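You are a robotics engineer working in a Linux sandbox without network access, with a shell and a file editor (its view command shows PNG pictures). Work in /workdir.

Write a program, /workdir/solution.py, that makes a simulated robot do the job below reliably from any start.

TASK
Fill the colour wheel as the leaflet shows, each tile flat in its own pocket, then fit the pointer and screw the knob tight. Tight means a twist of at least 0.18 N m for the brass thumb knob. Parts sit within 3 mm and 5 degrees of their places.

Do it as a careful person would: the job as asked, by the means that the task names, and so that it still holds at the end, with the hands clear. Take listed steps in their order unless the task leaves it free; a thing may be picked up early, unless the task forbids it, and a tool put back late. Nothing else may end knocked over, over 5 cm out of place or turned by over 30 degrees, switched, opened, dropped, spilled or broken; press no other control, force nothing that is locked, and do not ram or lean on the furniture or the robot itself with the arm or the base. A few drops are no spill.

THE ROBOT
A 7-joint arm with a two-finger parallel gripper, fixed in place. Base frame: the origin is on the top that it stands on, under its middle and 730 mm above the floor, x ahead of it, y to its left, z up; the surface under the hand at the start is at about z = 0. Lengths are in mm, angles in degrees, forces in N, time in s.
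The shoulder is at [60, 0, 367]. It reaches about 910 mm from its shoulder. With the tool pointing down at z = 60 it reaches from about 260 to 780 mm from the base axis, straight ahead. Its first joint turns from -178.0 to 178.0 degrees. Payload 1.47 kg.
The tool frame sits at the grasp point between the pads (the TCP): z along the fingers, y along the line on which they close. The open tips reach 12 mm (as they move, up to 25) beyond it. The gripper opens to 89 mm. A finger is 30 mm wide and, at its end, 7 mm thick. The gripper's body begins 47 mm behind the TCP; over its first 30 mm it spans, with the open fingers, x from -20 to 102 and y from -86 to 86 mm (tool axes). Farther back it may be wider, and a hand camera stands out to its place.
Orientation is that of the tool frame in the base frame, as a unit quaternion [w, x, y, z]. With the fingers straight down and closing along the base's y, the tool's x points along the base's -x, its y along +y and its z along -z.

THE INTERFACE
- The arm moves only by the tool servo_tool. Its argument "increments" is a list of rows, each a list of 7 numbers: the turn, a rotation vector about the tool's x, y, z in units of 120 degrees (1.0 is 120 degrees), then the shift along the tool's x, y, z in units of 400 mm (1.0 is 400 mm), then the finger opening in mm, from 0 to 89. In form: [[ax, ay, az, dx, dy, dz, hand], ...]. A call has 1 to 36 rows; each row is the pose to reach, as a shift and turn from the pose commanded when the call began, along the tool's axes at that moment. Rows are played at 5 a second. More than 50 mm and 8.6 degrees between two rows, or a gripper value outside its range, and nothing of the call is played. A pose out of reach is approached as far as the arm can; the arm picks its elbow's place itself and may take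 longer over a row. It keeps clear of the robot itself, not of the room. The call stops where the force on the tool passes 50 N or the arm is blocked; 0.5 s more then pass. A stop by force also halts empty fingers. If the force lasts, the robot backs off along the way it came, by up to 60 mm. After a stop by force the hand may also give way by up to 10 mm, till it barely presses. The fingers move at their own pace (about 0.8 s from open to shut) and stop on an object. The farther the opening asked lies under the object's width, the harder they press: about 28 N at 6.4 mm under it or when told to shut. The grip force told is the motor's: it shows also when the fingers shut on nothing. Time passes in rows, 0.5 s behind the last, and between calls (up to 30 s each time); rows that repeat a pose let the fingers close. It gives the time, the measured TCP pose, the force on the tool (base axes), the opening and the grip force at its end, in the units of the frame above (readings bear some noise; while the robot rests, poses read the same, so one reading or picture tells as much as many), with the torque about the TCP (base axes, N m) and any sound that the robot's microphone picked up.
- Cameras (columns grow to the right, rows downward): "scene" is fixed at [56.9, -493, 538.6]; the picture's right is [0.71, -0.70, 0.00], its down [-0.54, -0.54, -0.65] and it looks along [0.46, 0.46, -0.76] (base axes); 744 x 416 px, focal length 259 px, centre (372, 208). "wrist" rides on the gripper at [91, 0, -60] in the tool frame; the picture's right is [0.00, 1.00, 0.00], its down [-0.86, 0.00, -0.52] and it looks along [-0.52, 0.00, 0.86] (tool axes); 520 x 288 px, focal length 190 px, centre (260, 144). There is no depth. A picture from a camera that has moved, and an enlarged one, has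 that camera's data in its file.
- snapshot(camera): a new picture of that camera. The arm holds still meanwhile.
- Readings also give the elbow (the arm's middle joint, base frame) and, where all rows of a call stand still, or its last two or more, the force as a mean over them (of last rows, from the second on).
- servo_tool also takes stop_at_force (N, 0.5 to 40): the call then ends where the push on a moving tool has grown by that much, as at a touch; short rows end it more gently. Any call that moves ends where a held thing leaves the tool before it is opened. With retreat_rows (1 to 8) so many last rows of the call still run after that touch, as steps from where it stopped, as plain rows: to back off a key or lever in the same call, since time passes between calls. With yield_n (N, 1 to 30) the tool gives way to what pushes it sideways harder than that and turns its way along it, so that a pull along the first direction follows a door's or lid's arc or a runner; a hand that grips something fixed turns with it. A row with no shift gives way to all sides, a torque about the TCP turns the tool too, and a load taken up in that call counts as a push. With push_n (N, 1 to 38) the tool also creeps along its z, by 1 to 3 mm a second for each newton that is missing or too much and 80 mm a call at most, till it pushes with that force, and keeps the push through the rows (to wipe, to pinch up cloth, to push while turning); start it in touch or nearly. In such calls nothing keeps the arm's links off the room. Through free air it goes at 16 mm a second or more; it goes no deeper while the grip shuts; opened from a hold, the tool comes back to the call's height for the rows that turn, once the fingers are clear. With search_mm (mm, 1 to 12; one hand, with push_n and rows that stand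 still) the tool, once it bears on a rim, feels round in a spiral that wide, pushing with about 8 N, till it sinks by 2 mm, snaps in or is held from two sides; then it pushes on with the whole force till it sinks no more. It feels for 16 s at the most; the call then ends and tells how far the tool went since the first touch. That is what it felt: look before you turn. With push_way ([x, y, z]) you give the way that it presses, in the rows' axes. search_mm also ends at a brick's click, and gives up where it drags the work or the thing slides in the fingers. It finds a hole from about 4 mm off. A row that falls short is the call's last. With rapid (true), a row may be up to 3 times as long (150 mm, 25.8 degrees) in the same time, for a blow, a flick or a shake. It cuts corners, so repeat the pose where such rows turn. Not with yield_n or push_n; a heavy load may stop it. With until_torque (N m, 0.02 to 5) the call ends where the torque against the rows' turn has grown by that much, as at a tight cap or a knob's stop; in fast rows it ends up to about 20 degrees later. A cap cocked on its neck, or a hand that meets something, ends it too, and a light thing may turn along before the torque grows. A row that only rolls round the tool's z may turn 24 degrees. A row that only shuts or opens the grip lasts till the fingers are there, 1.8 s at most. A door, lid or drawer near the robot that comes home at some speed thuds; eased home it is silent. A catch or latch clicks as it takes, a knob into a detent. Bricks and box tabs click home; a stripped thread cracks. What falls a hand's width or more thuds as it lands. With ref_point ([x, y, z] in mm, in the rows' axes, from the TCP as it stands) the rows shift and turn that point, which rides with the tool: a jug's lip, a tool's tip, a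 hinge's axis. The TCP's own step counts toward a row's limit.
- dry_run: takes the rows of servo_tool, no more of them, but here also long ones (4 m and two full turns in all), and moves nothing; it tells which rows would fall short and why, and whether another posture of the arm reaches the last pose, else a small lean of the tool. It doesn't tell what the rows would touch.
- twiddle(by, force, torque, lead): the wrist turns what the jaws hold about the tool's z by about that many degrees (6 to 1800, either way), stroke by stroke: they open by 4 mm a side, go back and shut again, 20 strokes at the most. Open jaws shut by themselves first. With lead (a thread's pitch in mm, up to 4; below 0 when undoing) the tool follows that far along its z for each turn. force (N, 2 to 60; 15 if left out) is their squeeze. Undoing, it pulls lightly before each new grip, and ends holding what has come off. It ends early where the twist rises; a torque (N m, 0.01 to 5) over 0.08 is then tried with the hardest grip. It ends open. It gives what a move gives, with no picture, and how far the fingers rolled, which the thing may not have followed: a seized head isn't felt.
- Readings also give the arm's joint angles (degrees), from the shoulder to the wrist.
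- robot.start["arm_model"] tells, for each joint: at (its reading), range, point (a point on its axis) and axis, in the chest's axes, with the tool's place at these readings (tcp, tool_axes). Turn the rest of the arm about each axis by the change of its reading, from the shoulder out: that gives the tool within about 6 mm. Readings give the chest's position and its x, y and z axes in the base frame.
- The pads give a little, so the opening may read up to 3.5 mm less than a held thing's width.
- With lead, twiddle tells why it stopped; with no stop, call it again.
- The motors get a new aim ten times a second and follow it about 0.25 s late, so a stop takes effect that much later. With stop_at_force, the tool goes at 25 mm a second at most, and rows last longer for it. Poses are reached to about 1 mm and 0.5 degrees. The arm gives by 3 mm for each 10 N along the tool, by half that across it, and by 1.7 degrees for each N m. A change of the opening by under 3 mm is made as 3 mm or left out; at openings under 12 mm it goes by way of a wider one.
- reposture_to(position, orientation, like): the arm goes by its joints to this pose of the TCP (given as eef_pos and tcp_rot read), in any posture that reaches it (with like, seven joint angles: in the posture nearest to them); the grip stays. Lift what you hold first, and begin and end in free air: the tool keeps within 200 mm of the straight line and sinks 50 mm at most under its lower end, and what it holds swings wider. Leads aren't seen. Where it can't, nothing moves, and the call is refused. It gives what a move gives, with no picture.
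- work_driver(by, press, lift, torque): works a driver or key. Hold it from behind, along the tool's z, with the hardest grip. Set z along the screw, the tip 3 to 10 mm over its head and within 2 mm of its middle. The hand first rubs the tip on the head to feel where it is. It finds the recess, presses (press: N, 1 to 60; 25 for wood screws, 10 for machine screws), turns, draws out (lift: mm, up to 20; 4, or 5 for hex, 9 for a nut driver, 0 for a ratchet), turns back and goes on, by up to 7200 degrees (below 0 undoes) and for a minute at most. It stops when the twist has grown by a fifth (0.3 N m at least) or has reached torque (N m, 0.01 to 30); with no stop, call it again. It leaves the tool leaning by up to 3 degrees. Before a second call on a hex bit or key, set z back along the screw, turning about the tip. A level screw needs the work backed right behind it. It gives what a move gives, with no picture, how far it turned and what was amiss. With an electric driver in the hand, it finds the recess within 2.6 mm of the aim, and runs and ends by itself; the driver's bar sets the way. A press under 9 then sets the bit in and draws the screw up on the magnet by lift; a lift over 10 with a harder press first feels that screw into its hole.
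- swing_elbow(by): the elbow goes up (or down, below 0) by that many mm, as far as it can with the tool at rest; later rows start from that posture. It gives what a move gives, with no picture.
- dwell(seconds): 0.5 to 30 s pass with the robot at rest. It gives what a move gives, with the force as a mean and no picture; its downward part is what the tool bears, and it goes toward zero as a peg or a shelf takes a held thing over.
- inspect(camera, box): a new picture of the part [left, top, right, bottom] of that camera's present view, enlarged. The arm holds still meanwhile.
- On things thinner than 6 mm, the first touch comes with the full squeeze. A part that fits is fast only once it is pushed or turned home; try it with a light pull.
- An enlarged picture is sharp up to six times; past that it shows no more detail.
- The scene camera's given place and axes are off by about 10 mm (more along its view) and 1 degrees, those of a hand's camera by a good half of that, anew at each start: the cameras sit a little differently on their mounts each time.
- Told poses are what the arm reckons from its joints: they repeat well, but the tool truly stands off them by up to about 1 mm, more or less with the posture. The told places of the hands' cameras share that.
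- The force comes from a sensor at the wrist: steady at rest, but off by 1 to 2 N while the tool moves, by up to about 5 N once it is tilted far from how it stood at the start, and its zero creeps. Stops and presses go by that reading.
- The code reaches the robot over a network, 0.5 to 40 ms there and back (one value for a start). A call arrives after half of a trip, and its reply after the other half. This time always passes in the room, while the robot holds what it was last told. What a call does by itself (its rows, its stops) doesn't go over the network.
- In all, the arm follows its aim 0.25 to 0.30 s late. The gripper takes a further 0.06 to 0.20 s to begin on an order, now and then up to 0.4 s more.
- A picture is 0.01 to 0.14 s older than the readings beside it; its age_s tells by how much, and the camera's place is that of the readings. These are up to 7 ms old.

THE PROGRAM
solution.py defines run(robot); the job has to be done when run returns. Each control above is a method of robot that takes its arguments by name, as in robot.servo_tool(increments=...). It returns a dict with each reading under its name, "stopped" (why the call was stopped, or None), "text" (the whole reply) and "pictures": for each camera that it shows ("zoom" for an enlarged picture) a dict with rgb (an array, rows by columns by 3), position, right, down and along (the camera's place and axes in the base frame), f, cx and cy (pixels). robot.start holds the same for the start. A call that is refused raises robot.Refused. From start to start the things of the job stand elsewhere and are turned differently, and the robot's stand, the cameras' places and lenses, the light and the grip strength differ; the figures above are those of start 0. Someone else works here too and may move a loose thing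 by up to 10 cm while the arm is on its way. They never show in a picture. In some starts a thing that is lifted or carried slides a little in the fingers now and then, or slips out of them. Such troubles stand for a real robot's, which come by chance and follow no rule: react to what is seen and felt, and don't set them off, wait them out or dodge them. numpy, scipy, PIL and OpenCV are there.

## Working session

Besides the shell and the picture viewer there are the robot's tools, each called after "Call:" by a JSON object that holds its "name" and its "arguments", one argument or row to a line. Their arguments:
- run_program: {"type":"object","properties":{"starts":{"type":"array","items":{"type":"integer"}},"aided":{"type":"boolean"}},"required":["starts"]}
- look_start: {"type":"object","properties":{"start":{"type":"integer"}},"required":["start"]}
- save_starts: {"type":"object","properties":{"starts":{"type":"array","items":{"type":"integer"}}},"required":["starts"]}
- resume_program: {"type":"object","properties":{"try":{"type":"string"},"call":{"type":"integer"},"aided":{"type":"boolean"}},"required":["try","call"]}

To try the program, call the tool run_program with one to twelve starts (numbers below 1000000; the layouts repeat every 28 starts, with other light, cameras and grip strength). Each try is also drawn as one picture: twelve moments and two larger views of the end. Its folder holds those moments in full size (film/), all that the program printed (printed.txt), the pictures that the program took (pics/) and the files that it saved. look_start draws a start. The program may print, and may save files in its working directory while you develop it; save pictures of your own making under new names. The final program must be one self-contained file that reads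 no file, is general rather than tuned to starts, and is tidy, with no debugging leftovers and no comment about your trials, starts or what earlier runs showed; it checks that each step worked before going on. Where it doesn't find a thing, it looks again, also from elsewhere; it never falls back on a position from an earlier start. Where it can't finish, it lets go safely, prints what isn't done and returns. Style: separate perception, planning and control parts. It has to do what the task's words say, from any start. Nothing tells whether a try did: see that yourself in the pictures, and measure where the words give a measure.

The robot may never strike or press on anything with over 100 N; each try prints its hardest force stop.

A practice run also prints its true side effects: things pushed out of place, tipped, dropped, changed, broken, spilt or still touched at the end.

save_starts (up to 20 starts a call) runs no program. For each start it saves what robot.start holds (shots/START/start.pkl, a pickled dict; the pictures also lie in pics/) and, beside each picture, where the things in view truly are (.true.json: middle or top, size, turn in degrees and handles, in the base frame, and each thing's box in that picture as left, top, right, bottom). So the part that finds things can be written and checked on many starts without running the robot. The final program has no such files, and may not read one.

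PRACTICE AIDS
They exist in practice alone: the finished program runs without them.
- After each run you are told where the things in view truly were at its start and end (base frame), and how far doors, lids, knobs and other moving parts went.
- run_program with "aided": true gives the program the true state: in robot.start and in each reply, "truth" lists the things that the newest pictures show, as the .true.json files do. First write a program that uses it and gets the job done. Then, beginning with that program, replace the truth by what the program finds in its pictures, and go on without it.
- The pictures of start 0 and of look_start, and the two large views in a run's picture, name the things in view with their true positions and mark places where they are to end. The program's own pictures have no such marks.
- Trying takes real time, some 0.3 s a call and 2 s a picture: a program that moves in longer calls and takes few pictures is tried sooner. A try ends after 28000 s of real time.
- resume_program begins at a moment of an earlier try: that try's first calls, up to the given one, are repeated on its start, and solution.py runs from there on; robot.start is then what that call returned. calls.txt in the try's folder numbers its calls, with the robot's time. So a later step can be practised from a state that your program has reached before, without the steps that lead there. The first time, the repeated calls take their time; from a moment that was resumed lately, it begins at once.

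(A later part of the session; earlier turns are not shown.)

Call:
{"name": "run_program", "arguments": {
  "starts": [58,60,61,63,65,66,67,69]
}}

```text
start 58: the program ran to its end; ended at 1141 s after 605 calls; force stops 0; side effects: none; picture: runs/027_start58/film.png
truly, at the start (base frame, mm): colour wheel base middle [400.0, -39.0, 51.0], turned -135.0 degrees; yellow tile middle [378.0, 228.0, 13.0], turned 105.0 degrees; yellow orange tile middle [185.0, -422.0, 25.0], turned 145.0 degrees; orange tile middle [520.0, 277.0, 25.0], turned -63.0 degrees; red orange tile middle [750.0, 290.0, 13.0], turned 29.0 degrees; red tile middle [510.0, 127.0, 25.0], turned -134.0 degrees; red violet tile middle [251.0, -169.0, 25.0], turned -103.0 degrees; violet tile middle [452.0, 186.0, 25.0], turned -127.0 degrees; blue violet tile middle [680.0, 233.0, 25.0], turned 155.0 degrees; blue tile middle [578.0, 195.0, 25.0], turned -121.0 degrees; blue green tile middle [229.0, -267.0, 25.0], turned -20.0 degrees; green tile middle [37.0, -318.0, 20.0], turned -117.0 degrees; yellow green tile middle [159.0, -343.0, 25.0], turned -132.0 degrees; yellow tint tile middle [163.0, -214.0, 25.0], turned -148.0 degrees; orange tint tile middle [578.0, 61.0, 25.0], turned -50.0 degrees; red tint tile middle [105.0, -155.0, 25.0], turned -135.0 degrees
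truly, at the end (base frame, mm): colour wheel base middle [397.0, -39.0, 51.0], turned -135.0 degrees; yellow tile middle [468.0, -112.0, 47.0], turned -135.0 degrees; yellow orange tile middle [423.0, -138.0, 47.0], turned -166.0 degrees; orange tile middle [370.0, -137.0, 47.0], turned 165.0 degrees; red orange tile middle [325.0, -111.0, 47.0], turned 135.0 degrees; red tile middle [298.0, -66.0, 47.0], turned 105.0 degrees; red violet tile middle [298.0, -13.0, 47.0], turned 75.0 degrees; violet tile middle [325.0, 32.0, 47.0], turned 45.0 degrees; blue violet tile middle [371.0, 59.0, 47.0], turned 15.0 degrees; blue tile middle [424.0, 59.0, 47.0], turned -16.0 degrees; blue green tile middle [470.0, 32.0, 47.0], turned -45.0 degrees; green tile middle [495.0, -14.0, 47.0], turned -75.0 degrees; yellow green tile middle [495.0, -66.0, 47.0], turned -105.0 degrees; yellow tint tile middle [430.0, -73.0, 47.0], turned -135.0 degrees; orange tint tile middle [384.0, -85.0, 47.0], turned 165.0 degrees; red tint tile middle [350.0, -52.0, 47.0], turned 105.0 degrees
605 done: the wheel is full, the pointer on, the knob tight
605 calls 606 real 1568 cpu 85

start 60: the program ran to its end; ended at 1274 s after 654 calls; force stops 0; side effects: none; picture: runs/027_start60/film.png
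truly, at the start (base frame, mm): colour wheel base middle [356.0, 237.0, 51.0], turned 89.0 degrees; yellow tile middle [130.0, 540.0, 23.0], turned 6.0 degrees; yellow orange tile middle [310.0, 48.0, 25.0], turned 112.0 degrees; orange tile middle [102.0, 645.0, 13.0], turned 10.0 degrees; red orange tile middle [362.0, 616.0, 25.0], turned -42.0 degrees; red tile middle [269.0, 615.0, 25.0], turned -106.0 degrees; red violet tile middle [477.0, -100.0, 25.0], turned -137.0 degrees; violet tile middle [123.0, 446.0, 21.0], turned 19.0 degrees; blue violet tile middle [363.0, 735.0, 13.0], turned 21.0 degrees; blue tile middle [273.0, 528.0, 25.0], turned -76.0 degrees; blue green tile middle [296.0, -152.0, 25.0], turned -85.0 degrees; green tile middle [195.0, -151.0, 25.0], turned -99.0 degrees; yellow green tile middle [362.0, -148.0, 25.0], turned -86.0 degrees; yellow tint tile middle [273.0, -55.0, 25.0], turned -102.0 degrees; orange tint tile middle [353.0, 431.0, 25.0], turned -103.0 degrees; red tint tile middle [190.0, -55.0, 25.0], turned -89.0 degrees
truly, at the end (base frame, mm): colour wheel base middle [356.0, 234.0, 51.0], turned 89.0 degrees; yellow tile middle [254.0, 236.0, 47.0], turned 89.0 degrees; yellow orange tile middle [269.0, 288.0, 47.0], turned 59.0 degrees; orange tile middle [308.0, 324.0, 47.0], turned 28.0 degrees; red orange tile middle [359.0, 337.0, 47.0], turned -1.0 degrees; red tile middle [409.0, 322.0, 47.0], turned -32.0 degrees; red violet tile middle [446.0, 284.0, 47.0], turned -62.0 degrees; violet tile middle [458.0, 232.0, 47.0], turned -91.0 degrees; blue violet tile middle [444.0, 182.0, 47.0], turned -121.0 degrees; blue tile middle [406.0, 145.0, 47.0], turned -151.0 degrees; blue green tile middle [354.0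, 132.0, 47.0], turned 179.0 degrees; green tile middle [303.0, 148.0, 47.0], turned 149.0 degrees; yellow green tile middle [266.0, 186.0, 47.0], turned 119.0 degrees; yellow tint tile middle [309.0, 235.0, 47.0], turned 89.0 degrees; orange tint tile middle [333.0, 276.0, 47.0], turned 29.0 degrees; red tint tile middle [380.0, 275.0, 47.0], turned -32.0 degrees
654 done: the wheel is full, the pointer on, the knob tight
654 calls 655 real 1856 cpu 89

start 61: the program ran to its end; ended at 1076 s after 580 calls; force stops 0; side effects: none; picture: runs/027_start61/film.png
truly, at the start (base frame, mm): colour wheel base middle [315.0, 271.0, 51.0], turned -90.0 degrees; yellow tile middle [115.0, 657.0, 18.0], turned 3.0 degrees; yellow orange tile middle [358.0, -108.0, 25.0], turned 163.0 degrees; orange tile middle [205.0, 664.0, 25.0], turned 112.0 degrees; red orange tile middle [373.0, 680.0, 25.0], turned -174.0 degrees; red tile middle [277.0, 467.0, 25.0], turned -89.0 degrees; red violet tile middle [275.0, 78.0, 25.0], turned -76.0 degrees; violet tile middle [184.0, 564.0, 25.0], turned 133.0 degrees; blue violet tile middle [278.0, 657.0, 25.0], turned -87.0 degrees; blue tile middle [277.0, 563.0, 25.0], turned -77.0 degrees; blue green tile middle [269.0, -165.0, 25.0], turned 16.0 degrees; green tile middle [191.0, -114.0, 25.0], turned -100.0 degrees; yellow green tile middle [456.0, -98.0, 25.0], turned 60.0 degrees; yellow tint tile middle [270.0, -19.0, 25.0], turned -103.0 degrees; orange tint tile middle [360.0, 489.0, 25.0], turned 12.0 degrees; red tint tile middle [187.0, -18.0, 25.0], turned -90.0 degrees
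truly, at the end (base frame, mm): colour wheel base middle [316.0, 271.0, 51.0], turned -90.0 degrees; yellow tile middle [418.0, 271.0, 47.0], turned -90.0 degrees; yellow orange tile middle [404.0, 220.0, 47.0], turned -121.0 degrees; orange tile middle [366.0, 183.0, 47.0], turned -150.0 degrees; red orange tile middle [316.0, 170.0, 47.0], turned 180.0 degrees; red tile middle [265.0, 183.0, 47.0], turned 150.0 degrees; red violet tile middle [227.0, 221.0, 47.0], turned 121.0 degrees; violet tile middle [214.0, 272.0, 47.0], turned 90.0 degrees; blue violet tile middle [227.0, 322.0, 47.0], turned 60.0 degrees; blue tile middle [266.0, 360.0, 47.0], turned 30.0 degrees; blue green tile middle [317.0, 373.0, 47.0], turned 0.0 degrees; green tile middle [367.0, 359.0, 47.0], turned -31.0 degrees; yellow green tile middle [405.0, 322.0, 47.0], turned -60.0 degrees; yellow tint tile middle [363.0, 271.0, 47.0], turned -90.0 degrees; orange tint tile middle [339.0, 230.0, 47.0], turned -150.0 degrees; red tint tile middle [292.0, 230.0, 47.0], turned 150.0 degrees
580 done: the wheel is full, the pointer on, the knob tight
580 calls 581 real 1434 cpu 83

start 63: the program ran to its end; ended at 1239 s after 719 calls; force stops 0; side effects: none; picture: runs/027_start63/film.png
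truly, at the start (base frame, mm): colour wheel base middle [400.0, -39.0, 51.0], turned -135.0 degrees; yellow tile middle [420.0, 266.0, 13.0], turned -137.0 degrees; yellow orange tile middle [161.0, -443.0, 20.0], turned -117.0 degrees; orange tile middle [492.0, 319.0, 21.0], turned 170.0 degrees; red orange tile middle [643.0, 139.0, 25.0], turned -135.0 degrees; red tile middle [510.0, 127.0, 25.0], turned -134.0 degrees; red violet tile middle [238.0, -172.0, 25.0], turned 132.0 degrees; violet tile middle [310.0, 174.0, 13.0], turned 141.0 degrees; blue violet tile middle [670.0, 291.0, 25.0], turned -133.0 degrees; blue tile middle [578.0, 195.0, 25.0], turned -121.0 degrees; blue green tile middle [194.0, -353.0, 25.0], turned 48.0 degrees; green tile middle [40.0, -226.0, 25.0], turned -145.0 degrees; yellow green tile middle [298.0, -372.0, 25.0], turned 137.0 degrees; yellow tint tile middle [163.0, -214.0, 25.0], turned -148.0 degrees; orange tint tile middle [566.0, 70.0, 25.0], turned -148.0 degrees; red tint tile middle [105.0, -155.0, 25.0], turned -135.0 degrees
truly, at the end (base frame, mm): colour wheel base middle [399.0, -40.0, 51.0], turned -135.0 degrees; yellow tile middle [472.0, -111.0, 47.0], turned -135.0 degrees; yellow orange tile middle [426.0, -139.0, 47.0], turned -165.0 degrees; orange tile middle [373.0, -138.0, 47.0], turned 165.0 degrees; red orange tile middle [327.0, -112.0, 47.0], turned 136.0 degrees; red tile middle [301.0, -67.0, 47.0], turned 105.0 degrees; red violet tile middle [301.0, -14.0, 47.0], turned 75.0 degrees; violet tile middle [327.0, 32.0, 47.0], turned 45.0 degrees; blue violet tile middle [372.0, 59.0, 47.0], turned 15.0 degrees; blue tile middle [425.0, 60.0, 47.0], turned -15.0 degrees; blue green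 tile middle [472.0, 33.0, 47.0], turned -45.0 degrees; green tile middle [498.0, -13.0, 47.0], turned -74.0 degrees; yellow green tile middle [498.0, -66.0, 47.0], turned -105.0 degrees; yellow tint tile middle [433.0, -73.0, 47.0], turned -135.0 degrees; orange tint tile middle [387.0, -85.0, 47.0], turned 165.0 degrees; red tint tile middle [353.0, -53.0, 47.0], turned 105.0 degrees
145 setback: a move ended early: stopped in row 9: the held thing left the tool; the commanded pose is now the measured one
552 setback: a move ended early: stopped in row 5: the held thing left the tool; the commanded pose is now the measured one
589 setback: no grip on the knob is in reach
600 setback: no grip on the knob is in reach
619 setback: a move ended early: stopped in row 7: the held thing left the tool; the commanded pose is now the measured one
655 setback: no grip on the knob is in reach
666 setback: no grip on the knob is in reach
696 setback: the knob came off the stud
717 setback: no grip on the knob is in reach
717 giving up: too many setbacks
719 not done: knob, tightening
719 calls 720 real 1654 cpu 122

start 65: the program ran to its end; ended at 447 s after 244 calls; force stops 0; side effects: none; picture: runs/027_start65/film.png
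truly, at the start (base frame, mm): colour wheel base middle [470.0, 32.0, 51.0], turned -135.0 degrees; yellow tile middle [480.0, 315.0, 19.0], turned 36.0 degrees; yellow orange tile middle [288.0, -262.0, 25.0], turned 2.0 degrees; orange tile middle [573.0, 439.0, 13.0], turned -113.0 degrees; red orange tile middle [812.0, 325.0, 22.0], turned 59.0 degrees; red tile middle [581.0, 197.0, 25.0], turned -134.0 degrees; red violet tile middle [365.0, -345.0, 19.0], turned 118.0 degrees; violet tile middle [594.0, 328.0, 25.0], turned -49.0 degrees; blue violet tile middle [715.0, 332.0, 25.0], turned -132.0 degrees; blue tile middle [649.0, 266.0, 25.0], turned -121.0 degrees; blue green tile middle [133.0, -262.0, 23.0], turned 56.0 degrees; green tile middle [111.0, -155.0, 25.0], turned -145.0 degrees; yellow green tile middle [203.0, -314.0, 25.0], turned -106.0 degrees; yellow tint tile middle [234.0, -143.0, 25.0], turned -148.0 degrees; orange tint tile middle [636.0, 141.0, 25.0], turned -148.0 degrees; red tint tile middle [176.0, -84.0, 25.0], turned -135.0 degrees
truly, at the end (base frame, mm): colour wheel base middle [471.0, 32.0, 51.0], turned -135.0 degrees; yellow tile middle [543.0, -41.0, 47.0], turned -135.0 degrees; yellow orange tile middle [288.0, -262.0, 25.0], turned 2.0 degrees; orange tile middle [444.0, -67.0, 47.0], turned 165.0 degrees; red orange tile middle [812.0, 325.0, 21.0], turned 60.0 degrees; red tile middle [372.0, 5.0, 47.0], turned 105.0 degrees; red violet tile middle [372.0, 58.0, 47.0], turned 74.0 degrees; violet tile middle [399.0, 105.0, 47.0], turned 45.0 degrees; blue violet tile middle [673.0, 381.0, 25.0], turned -133.0 degrees; blue tile middle [497.0, 131.0, 47.0], turned -15.0 degrees; blue green tile middle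 [133.0, -262.0, 23.0], turned 56.0 degrees; green tile middle [570.0, 58.0, 47.0], turned -76.0 degrees; yellow green tile middle [203.0, -314.0, 25.0], turned -106.0 degrees; yellow tint tile middle [234.0, -143.0, 25.0], turned -148.0 degrees; orange tint tile middle [636.0, 141.0, 25.0], turned -148.0 degrees; red tint tile middle [176.0, -84.0, 25.0], turned -135.0 degrees
204 setback: no grip on the red orange is in reach
208 setback: no grip on the red orange is in reach
213 setback: no grip on the red orange is in reach
220 setback: no grip on the red orange is in reach
224 setback: no grip on the red orange is in reach
228 setback: no grip on the red orange is in reach
235 setback: no grip on the red orange is in reach
242 setback: no grip on the red orange is in reach
242 giving up: too many setbacks
244 not done: red orange, yellow orange, yellow green, blue green, blue violet, blue tint, red tint, yellow tint, green tint, violet tint, orange tint, pointer, knob, tightening
244 calls 245 real 507 cpu 49

start 66: the program ran to its end; ended at 1227 s after 661 calls; force stops 0; side effects: none; picture: runs/027_start66/film.png
truly, at the start (base frame, mm): colour wheel base middle [310.0, 255.0, 51.0], turned -90.0 degrees; yellow tile middle [195.0, 551.0, 25.0], turned 172.0 degrees; yellow orange tile middle [373.0, -75.0, 25.0], turned 170.0 degrees; orange tile middle [117.0, 630.0, 19.0], turned -89.0 degrees; red orange tile middle [273.0, 731.0, 13.0], turned -72.0 degrees; red tile middle [271.0, 450.0, 25.0], turned -88.0 degrees; red violet tile middle [434.0, -166.0, 25.0], turned -90.0 degrees; violet tile middle [101.0, 300.0, 13.0], turned -87.0 degrees; blue violet tile middle [271.0, 641.0, 25.0], turned -87.0 degrees;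 blue tile middle [271.0, 547.0, 25.0], turned -76.0 degrees; blue green tile middle [271.0, -131.0, 25.0], turned -98.0 degrees; green tile middle [188.0, -131.0, 25.0], turned -99.0 degrees; yellow green tile middle [457.0, -83.0, 25.0], turned -115.0 degrees; yellow tint tile middle [266.0, -35.0, 25.0], turned -103.0 degrees; orange tint tile middle [350.0, 450.0, 25.0], turned -103.0 degrees; red tint tile middle [184.0, -35.0, 25.0], turned -90.0 degrees
truly, at the end (base frame, mm): colour wheel base middle [310.0, 255.0, 51.0], turned -90.0 degrees; yellow tile middle [411.0, 255.0, 47.0], turned -90.0 degrees; yellow orange tile middle [399.0, 205.0, 47.0], turned -120.0 degrees; orange tile middle [361.0, 167.0, 47.0], turned -150.0 degrees; red orange tile middle [310.0, 153.0, 47.0], turned -179.0 degrees; red tile middle [260.0, 167.0, 47.0], turned 150.0 degrees; red violet tile middle [221.0, 204.0, 47.0], turned 120.0 degrees; violet tile middle [208.0, 254.0, 47.0], turned 90.0 degrees; blue violet tile middle [221.0, 305.0, 47.0], turned 61.0 degrees; blue tile middle [258.0, 343.0, 47.0], turned 31.0 degrees; blue green tile middle [310.0, 357.0, 47.0], turned 0.0 degrees; green tile middle [360.0, 343.0, 47.0], turned -30.0 degrees; yellow green tile middle [398.0, 307.0, 47.0], turned -60.0 degrees; yellow tint tile middle [357.0, 255.0, 47.0], turned -89.0 degrees; orange tint tile middle [333.0, 214.0, 47.0], turned -150.0 degrees; red tint tile middle [286.0, 213.0, 47.0], turned 150.0 degrees
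124 setback: the violet is no longer where it was
159 setback: a move ended early: stopped in row 14: the held thing left the tool; the commanded pose is now the measured one
661 done: the wheel is full, the pointer on, the knob tight
661 calls 662 real 1804 cpu 99

start 67: the program ran to its end; ended at 1214 s after 645 calls; force stops 0; side effects: none; picture: runs/027_start67/film.png
truly, at the start (base frame, mm): colour wheel base middle [310.0, 155.0, 51.0], turned -90.0 degrees; yellow tile middle [88.0, 322.0, 13.0], turned 110.0 degrees; yellow orange tile middle [450.0, -74.0, 25.0], turned -137.0 degrees; orange tile middle [190.0, 437.0, 25.0], turned 21.0 degrees; red orange tile middle [279.0, 636.0, 13.0], turned -67.0 degrees; red tile middle [419.0, 601.0, 23.0], turned 16.0 degrees; red violet tile middle [271.0, -38.0, 25.0], turned -76.0 degrees; violet tile middle [96.0, 498.0, 13.0], turned 139.0 degrees; blue violet tile middle [297.0, 539.0, 25.0], turned -11.0 degrees; blue tile middle [274.0, 456.0, 25.0], turned 67.0 degrees; blue green tile middle [354.0, -166.0, 25.0], turned -30.0 degrees; green tile middle [188.0, -231.0, 25.0], turned -100.0 degrees; yellow green tile middle [500.0, -174.0, 20.0], turned 128.0 degrees; yellow tint tile middle [266.0, -136.0, 25.0], turned -103.0 degrees; orange tint tile middle [350.0, 349.0, 25.0], turned -103.0 degrees; red tint tile middle [183.0, -135.0, 25.0], turned -90.0 degrees
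truly, at the end (base frame, mm): colour wheel base middle [310.0, 153.0, 51.0], turned -90.0 degrees; yellow tile middle [412.0, 152.0, 47.0], turned -90.0 degrees; yellow orange tile middle [399.0, 102.0, 47.0], turned -120.0 degrees; orange tile middle [361.0, 65.0, 47.0], turned -150.0 degrees; red orange tile middle [311.0, 51.0, 47.0], turned 180.0 degrees; red tile middle [259.0, 65.0, 47.0], turned 150.0 degrees; red violet tile middle [222.0, 103.0, 47.0], turned 119.0 degrees; violet tile middle [209.0, 153.0, 47.0], turned 90.0 degrees; blue violet tile middle [222.0, 205.0, 47.0], turned 60.0 degrees; blue tile middle [260.0, 242.0, 47.0], turned 30.0 degrees; blue green tile middle [311.0, 255.0, 47.0], turned -1.0 degrees; green tile middle [362.0, 241.0, 47.0], turned -30.0 degrees; yellow green tile middle [399.0, 204.0, 47.0], turned -60.0 degrees; yellow tint tile middle [358.0, 153.0, 47.0], turned -90.0 degrees; orange tint tile middle [334.0, 112.0, 47.0], turned -150.0 degrees; red tint tile middle [287.0, 113.0, 47.0], turned 150.0 degrees
79 setback: the red is no longer where it was
394 setback: a move ended early: fell short
645 done: the wheel is full, the pointer on, the knob tight
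645 calls 646 real 1646 cpu 93

start 69: the program ran to its end; ended at 1149 s after 620 calls; force stops 0; side effects: none; picture: runs/027_start69/film.png
truly, at the start (base frame, mm): colour wheel base middle [470.0, 32.0, 51.0], turned -135.0 degrees; yellow tile middle [527.0, 319.0, 25.0], turned -11.0 degrees; yellow orange tile middle [280.0, -214.0, 25.0], turned -50.0 degrees; orange tile middle [430.0, 289.0, 13.0], turned 34.0 degrees; red orange tile middle [784.0, 305.0, 25.0], turned -57.0 degrees; red tile middle [581.0, 197.0, 25.0], turned -134.0 degrees; red violet tile middle [306.0, -77.0, 25.0], turned -121.0 degrees; violet tile middle [628.0, 425.0, 25.0], turned 96.0 degrees; blue violet tile middle [772.0, 398.0, 13.0], turned 47.0 degrees; blue tile middle [649.0, 266.0, 25.0], turned -121.0 degrees; blue green tile middle [152.0, -296.0, 20.0], turned -41.0 degrees; green tile middle [111.0, -155.0, 25.0], turned -145.0 degrees; yellow green tile middle [276.0, -359.0, 25.0], turned -97.0 degrees; yellow tint tile middle [234.0, -143.0, 25.0], turned -148.0 degrees; orange tint tile middle [645.0, 137.0, 25.0], turned -8.0 degrees; red tint tile middle [176.0, -84.0, 25.0], turned -135.0 degrees
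truly, at the end (base frame, mm): colour wheel base middle [470.0, 32.0, 51.0], turned -135.0 degrees; yellow tile middle [542.0, -41.0, 47.0], turned -136.0 degrees; yellow orange tile middle [496.0, -67.0, 47.0], turned -166.0 degrees; orange tile middle [443.0, -66.0, 47.0], turned 164.0 degrees; red orange tile middle [398.0, -40.0, 47.0], turned 134.0 degrees; red tile middle [372.0, 6.0, 47.0], turned 105.0 degrees; red violet tile middle [372.0, 60.0, 47.0], turned 74.0 degrees; violet tile middle [399.0, 105.0, 47.0], turned 45.0 degrees; blue violet tile middle [445.0, 131.0, 47.0], turned 15.0 degrees; blue tile middle [497.0, 131.0, 47.0], turned -15.0 degrees; blue green tile middle [543.0, 103.0, 47.0], turned -46.0 degrees; green tile middle [569.0, 58.0, 47.0], turned -76.0 degrees; yellow green tile middle [569.0, 5.0, 47.0], turned -105.0 degrees; yellow tint tile middle [503.0, -2.0, 47.0], turned -135.0 degrees; orange tint tile middle [458.0, -13.0, 47.0], turned 164.0 degrees; red tint tile middle [425.0, 20.0, 47.0], turned 105.0 degrees
210 setback: a move ended early: stopped in row 7: the held thing left the tool; the commanded pose is now the measured one
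620 done: the wheel is full, the pointer on, the knob tight
620 calls 621 real 1565 cpu 95
```

View /workdir/runs/027_start58/film.png

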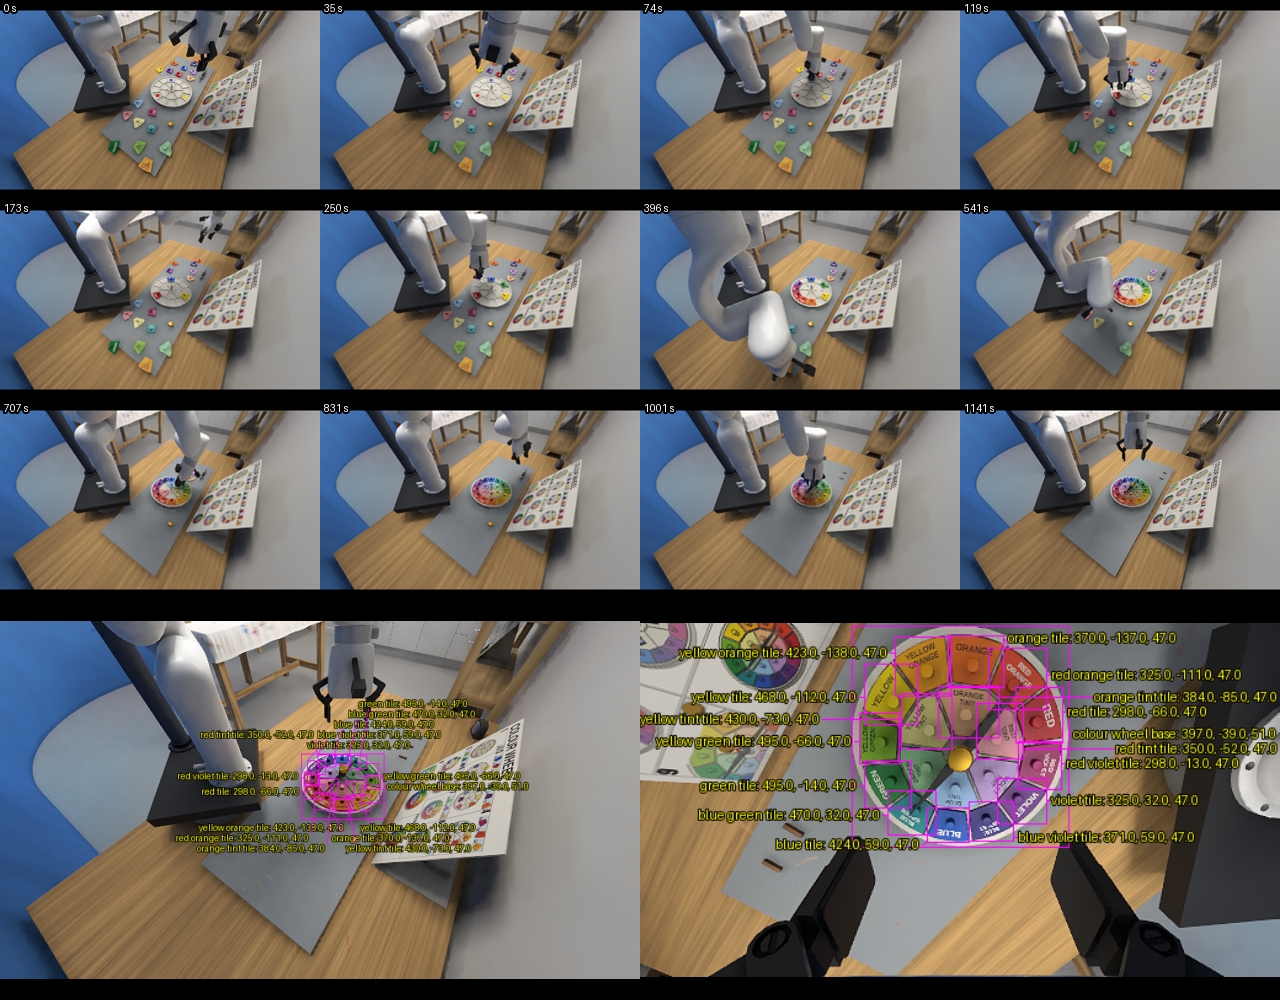

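```bash
cd /workdir/runs; tail -n 75 027_start63/trace.txt | cut -c1-220; echo; tail -n 28 027_start65/trace.txt | cut -c1-200
```

```text
505 t827  wheel [ 0.05 -0.11  1.12 -0.05 -0.01  0.1 ] 0.95
505 t827  seated green tint [-0.05 -0.37  1.09  0.44 -1.01 -0.03] 1.00
506 t827  wheel [-0.17  0.28 -0.08  0.11 -0.13  0.04] 0.85
506 t827  seated violet tint [ 0.15  0.38  0.69 -0.13 -0.89 -0.14] 1.00
507 t827  wheel [ 0.13  0.01  0.97  0.28 -0.03 -0.19] 0.97
507 t827  seated orange tint [-0.13 -0.24  1.13 -0.42 -0.95 -0.01] 0.99
507 t827 review unfitted ['pointer', 'knob']
514 t841 measure pointer 2 [694.62  76.65  21.78] yaw 44.82 tilt 3.42 0.75
516 t845 measure pointer 3 [693.91  77.    20.74] yaw 44.80 tilt 2.09 0.81
518 t849 measure pointer 4 [693.83  76.29  19.82] yaw 44.91 tilt 1.36 0.71
518 t849  grip pointer w 24.00 swing 0 pitch 0.00 [  7. 638.  46.  38.  -0.  -0.] [ -7. 342.  91.  52.  -0.  -0.]
520 t851  pre [ 0.17 -0.13  0.16  0.03  0.25  0.1 ] 0.79
522 t855  picked 24.00 [1.1 0.3 0.3]
524 t859  held 1 [ 0.7  -0.83  0.02  0.   -0.15 -0.16] 0.91
524 t859  wheel [-0.13  0.59  0.19  0.09 -0.05  0.18] 0.84
527 t861  held 1 [ 0.13 -0.07  0.04 -0.    0.03  0.01] 0.91
527 t861  wheel [ 0.18 -0.51  0.45  0.03 -0.07  0.02] 0.77
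529 t865  touch pointer [ 0.41 -0.55 23.09 -0.25  0.04 -0.03] 24.00
531 t867  press 0.00 3.20
533 t871  press 0.80 17.90
537 t876  let go
538 t876  wheel [-0.08  0.48  0.29 -0.08 -0.1   0.08] 0.82
538 t876  seated pointer [ 0.96 -0.07  0.11  0.47  0.07  0.04] 0.69
538 t876 FITTED pointer
547 t892 measure knob 4 [ 236.67 -266.4    11.02] yaw 1.21 tilt 1.09 0.94
547 t892  grip knob w 27.60 swing 0 pitch 0.00 [-56. 320.  40.   8.  -0.  -0.] [ -7. 342. 106.   2.  -0.  -0.]
549 t899  pre [-0.68 -0.04 -0.22 -0.    0.02  2.68] 0.92
551 t903  picked 28.10 [0.9 0.3 0.8]
552 t905 PRINT setback: a move ended early: stopped in row 5: the held thing left the tool; the commanded pose is now the measured one
556 t910  let go
567 t928 measure knob 4 [ 212.21 -314.52    7.95] yaw -3.64 tilt 13.64 0.69
567 t928  grip knob w 27.60 swing 0 pitch 15.00 [-64. 354.  38. -10.   0.  -1.] STAGE
569 t934  pre [-0.14 -0.55 -0.11 -0.04  0.14  3.3 ] 0.85
571 t938  picked 27.60 [1.6 0.2 1.3]
571 t938  rest [ 258.63 -349.94   12.  ] tilt 0.00 [-60. 401.  43. -70. -14.  -5.]
578 t952  let go
589 t972 measure knob 4 [ 256.78 -350.1    31.1 ] yaw -1.25 tilt 173.86 0.85
589 t972 PRINT setback: no grip on the knob is in reach
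600 t995 measure knob 4 [ 258.49 -350.67   30.47] yaw -3.78 tilt 174.56 0.84
600 t995 PRINT setback: no grip on the knob is in reach
605 t1005  untwist [-54.3 -13.5  -1.4 135.8  -0.3  57.8 -89.8]
614 t1021 measure knob 4 [ 255.38 -349.77    7.1 ] yaw -2.52 tilt 6.95 0.77
614 t1021  grip knob w 27.60 swing 0 pitch 0.00 [-61. 401.  36.  -2.  -0.   0.] [ -7. 342. 106.  -8.  -0.   0.]
616 t1029  pre [ 1.6  -0.49 -0.4  -0.08  0.   -4.99] 0.86
618 t1034  picked 27.10 [0.  0.7 9. ]
619 t1036 PRINT setback: a move ended early: stopped in row 7: the held thing left the tool; the commanded pose is now the measured one
623 t1041  let go
633 t1059 measure knob 4 [ 245.56 -342.58    8.35] yaw -0.28 tilt 15.86 0.65
633 t1059  grip knob w 27.60 swing 0 pitch 15.00 [-62. 395.  38. -48.  -3.   3.] STAGE
635 t1065  pre [-0.59  0.04 -0.2   0.   -0.08  2.45] 0.74
637 t1069  picked 27.10 [ 1.9 -0.3  3.6]
637 t1069  rest [ 258.6  -378.22   12.  ] tilt 0.00 [-62. 427.  44. -78. -15.  -3.]
644 t1083  let go
655 t1104 measure knob 4 [ 256.53 -379.41   30.63] yaw 2.19 tilt 174.16 0.85
655 t1104 PRINT setback: no grip on the knob is in reach
666 t1127 measure knob 4 [ 258.12 -380.32   30.85] yaw 3.68 tilt 175.19 0.83
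666 t1127 PRINT setback: no grip on the knob is in reach
671 t1136  untwist [-58.9 -13.5   0.7 135.7   0.3  57.6 -90. ]
680 t1152 measure knob 4 [ 255.5  -378.45    6.97] yaw -7.40 tilt 6.61 0.74
680 t1152  grip knob w 27.60 swing 0 pitch 0.00 [-63. 426.  36.  55.  -0.  -0.] [ -7. 342. 106.   7.  -0.  -0.]
683 t1162  pre [ 2.09 -1.5  -0.23 -0.01 -0.03  5.14] 0.95
685 t1168  picked 27.60 [0.8 1.3 6.2]
688 t1174  held 1 [-1.22 -0.45  0.02 -0.    0.04 -0.16] 0.50
688 t1174  wheel [ 0.23 -1.05 -0.12 -0.07  0.    0.09] 0.75
691 t1177  held 1 [-0.04 -1.03 -0.    0.    0.2   0.67] 0.72
691 t1177  wheel [-0.55 -0.86 -0.35 -0.06 -0.14 -0.3 ] 0.76
693 t1181  touch knob [-0.28 -0.34  6.31 -0.09  0.26  0.07] 27.60
695 t1200  twiddle False [397.1 -40.7 114.4] 0.36 None ['fingers rolled: 180.0']
696 t1202 PRINT setback: the knob came off the stud
700 t1206  let go
717 t1234 measure knob 3 [369.32 -34.45  55.52] yaw -3.63 tilt 86.06 0.73
717 t1234 PRINT setback: no grip on the knob is in reach
717 t1234 PRINT giving up: too many setbacks
719 t1239 PRINT not done: knob, tightening
719 t1239 PRINT calls 720 real 1654 cpu 122

190 t336  held 1 [-0.41 -0.61 -0.02 -0.15 -0.03  0.43] 0.90
190 t336  wheel [ 0.04 -0.72 -0.41 -0.01 -0.02  0.15] 0.83
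193 t340  held 1 [-0.07  0.66  0.07  0.1   0.02  0.08] 0.99
193 t340  wheel [ 0.16  0.34  0.   -0.11  0.03  0.05] 0.68
195 t345  touch red violet [ 0.04  0.14 -0.49  0.09  0.21 -0.15] 13.70
199 t349  let go
200 t349  wheel [-0.32 -0.2  -0.45 -0.04  0.06 -0.08] 0.83
200 t349  seated red violet [ 0.08  0.37  0.36  0.79 -0.36 -0.13] 1.00
200 t349 FITTED red violet
204 t359 measure red orange 2 [814.6  317.47  10.05] yaw 147.08 tilt 24.43 0.93
204 t359 PRINT setback: no grip on the red orange is in reach
208 t368 measure red orange 2 [814.75 318.04   9.49] yaw 146.97 tilt 24.34 0.97
208 t368 PRINT setback: no grip on the red orange is in reach
213 t380 measure red orange 2 [815.16 317.48   9.92] yaw 147.11 tilt 24.23 0.93
213 t380 PRINT setback: no grip on the red orange is in reach
220 t395 measure red orange 2 [814.98 317.89   9.7 ] yaw 147.11 tilt 24.10 0.96
220 t395 PRINT setback: no grip on the red orange is in reach
224 t405 measure red orange 2 [814.6  317.47  10.11] yaw 147.07 tilt 24.57 0.93
224 t405 PRINT setback: no grip on the red orange is in reach
228 t414 measure red orange 2 [814.89 318.08  10.04] yaw 146.87 tilt 24.54 0.96
228 t414 PRINT setback: no grip on the red orange is in reach
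235 t428 measure red orange 2 [814.94 318.05  10.16] yaw 147.22 tilt 24.18 0.92
235 t428 PRINT setback: no grip on the red orange is in reach
242 t442 measure red orange 2 [814.85 317.72   9.3 ] yaw 147.01 tilt 24.11 0.99
242 t442 PRINT setback: no grip on the red orange is in reach
242 t442 PRINT giving up: too many setbacks
244 t447 PRINT not done: red orange, yellow orange, yellow green, blue green, blue violet, blue tint, red tint, yellow tint, green tint, violet tint, orange tint, pointer, knob, tightening
244 t447 PRINT calls 245 real 507 cpu 49
```

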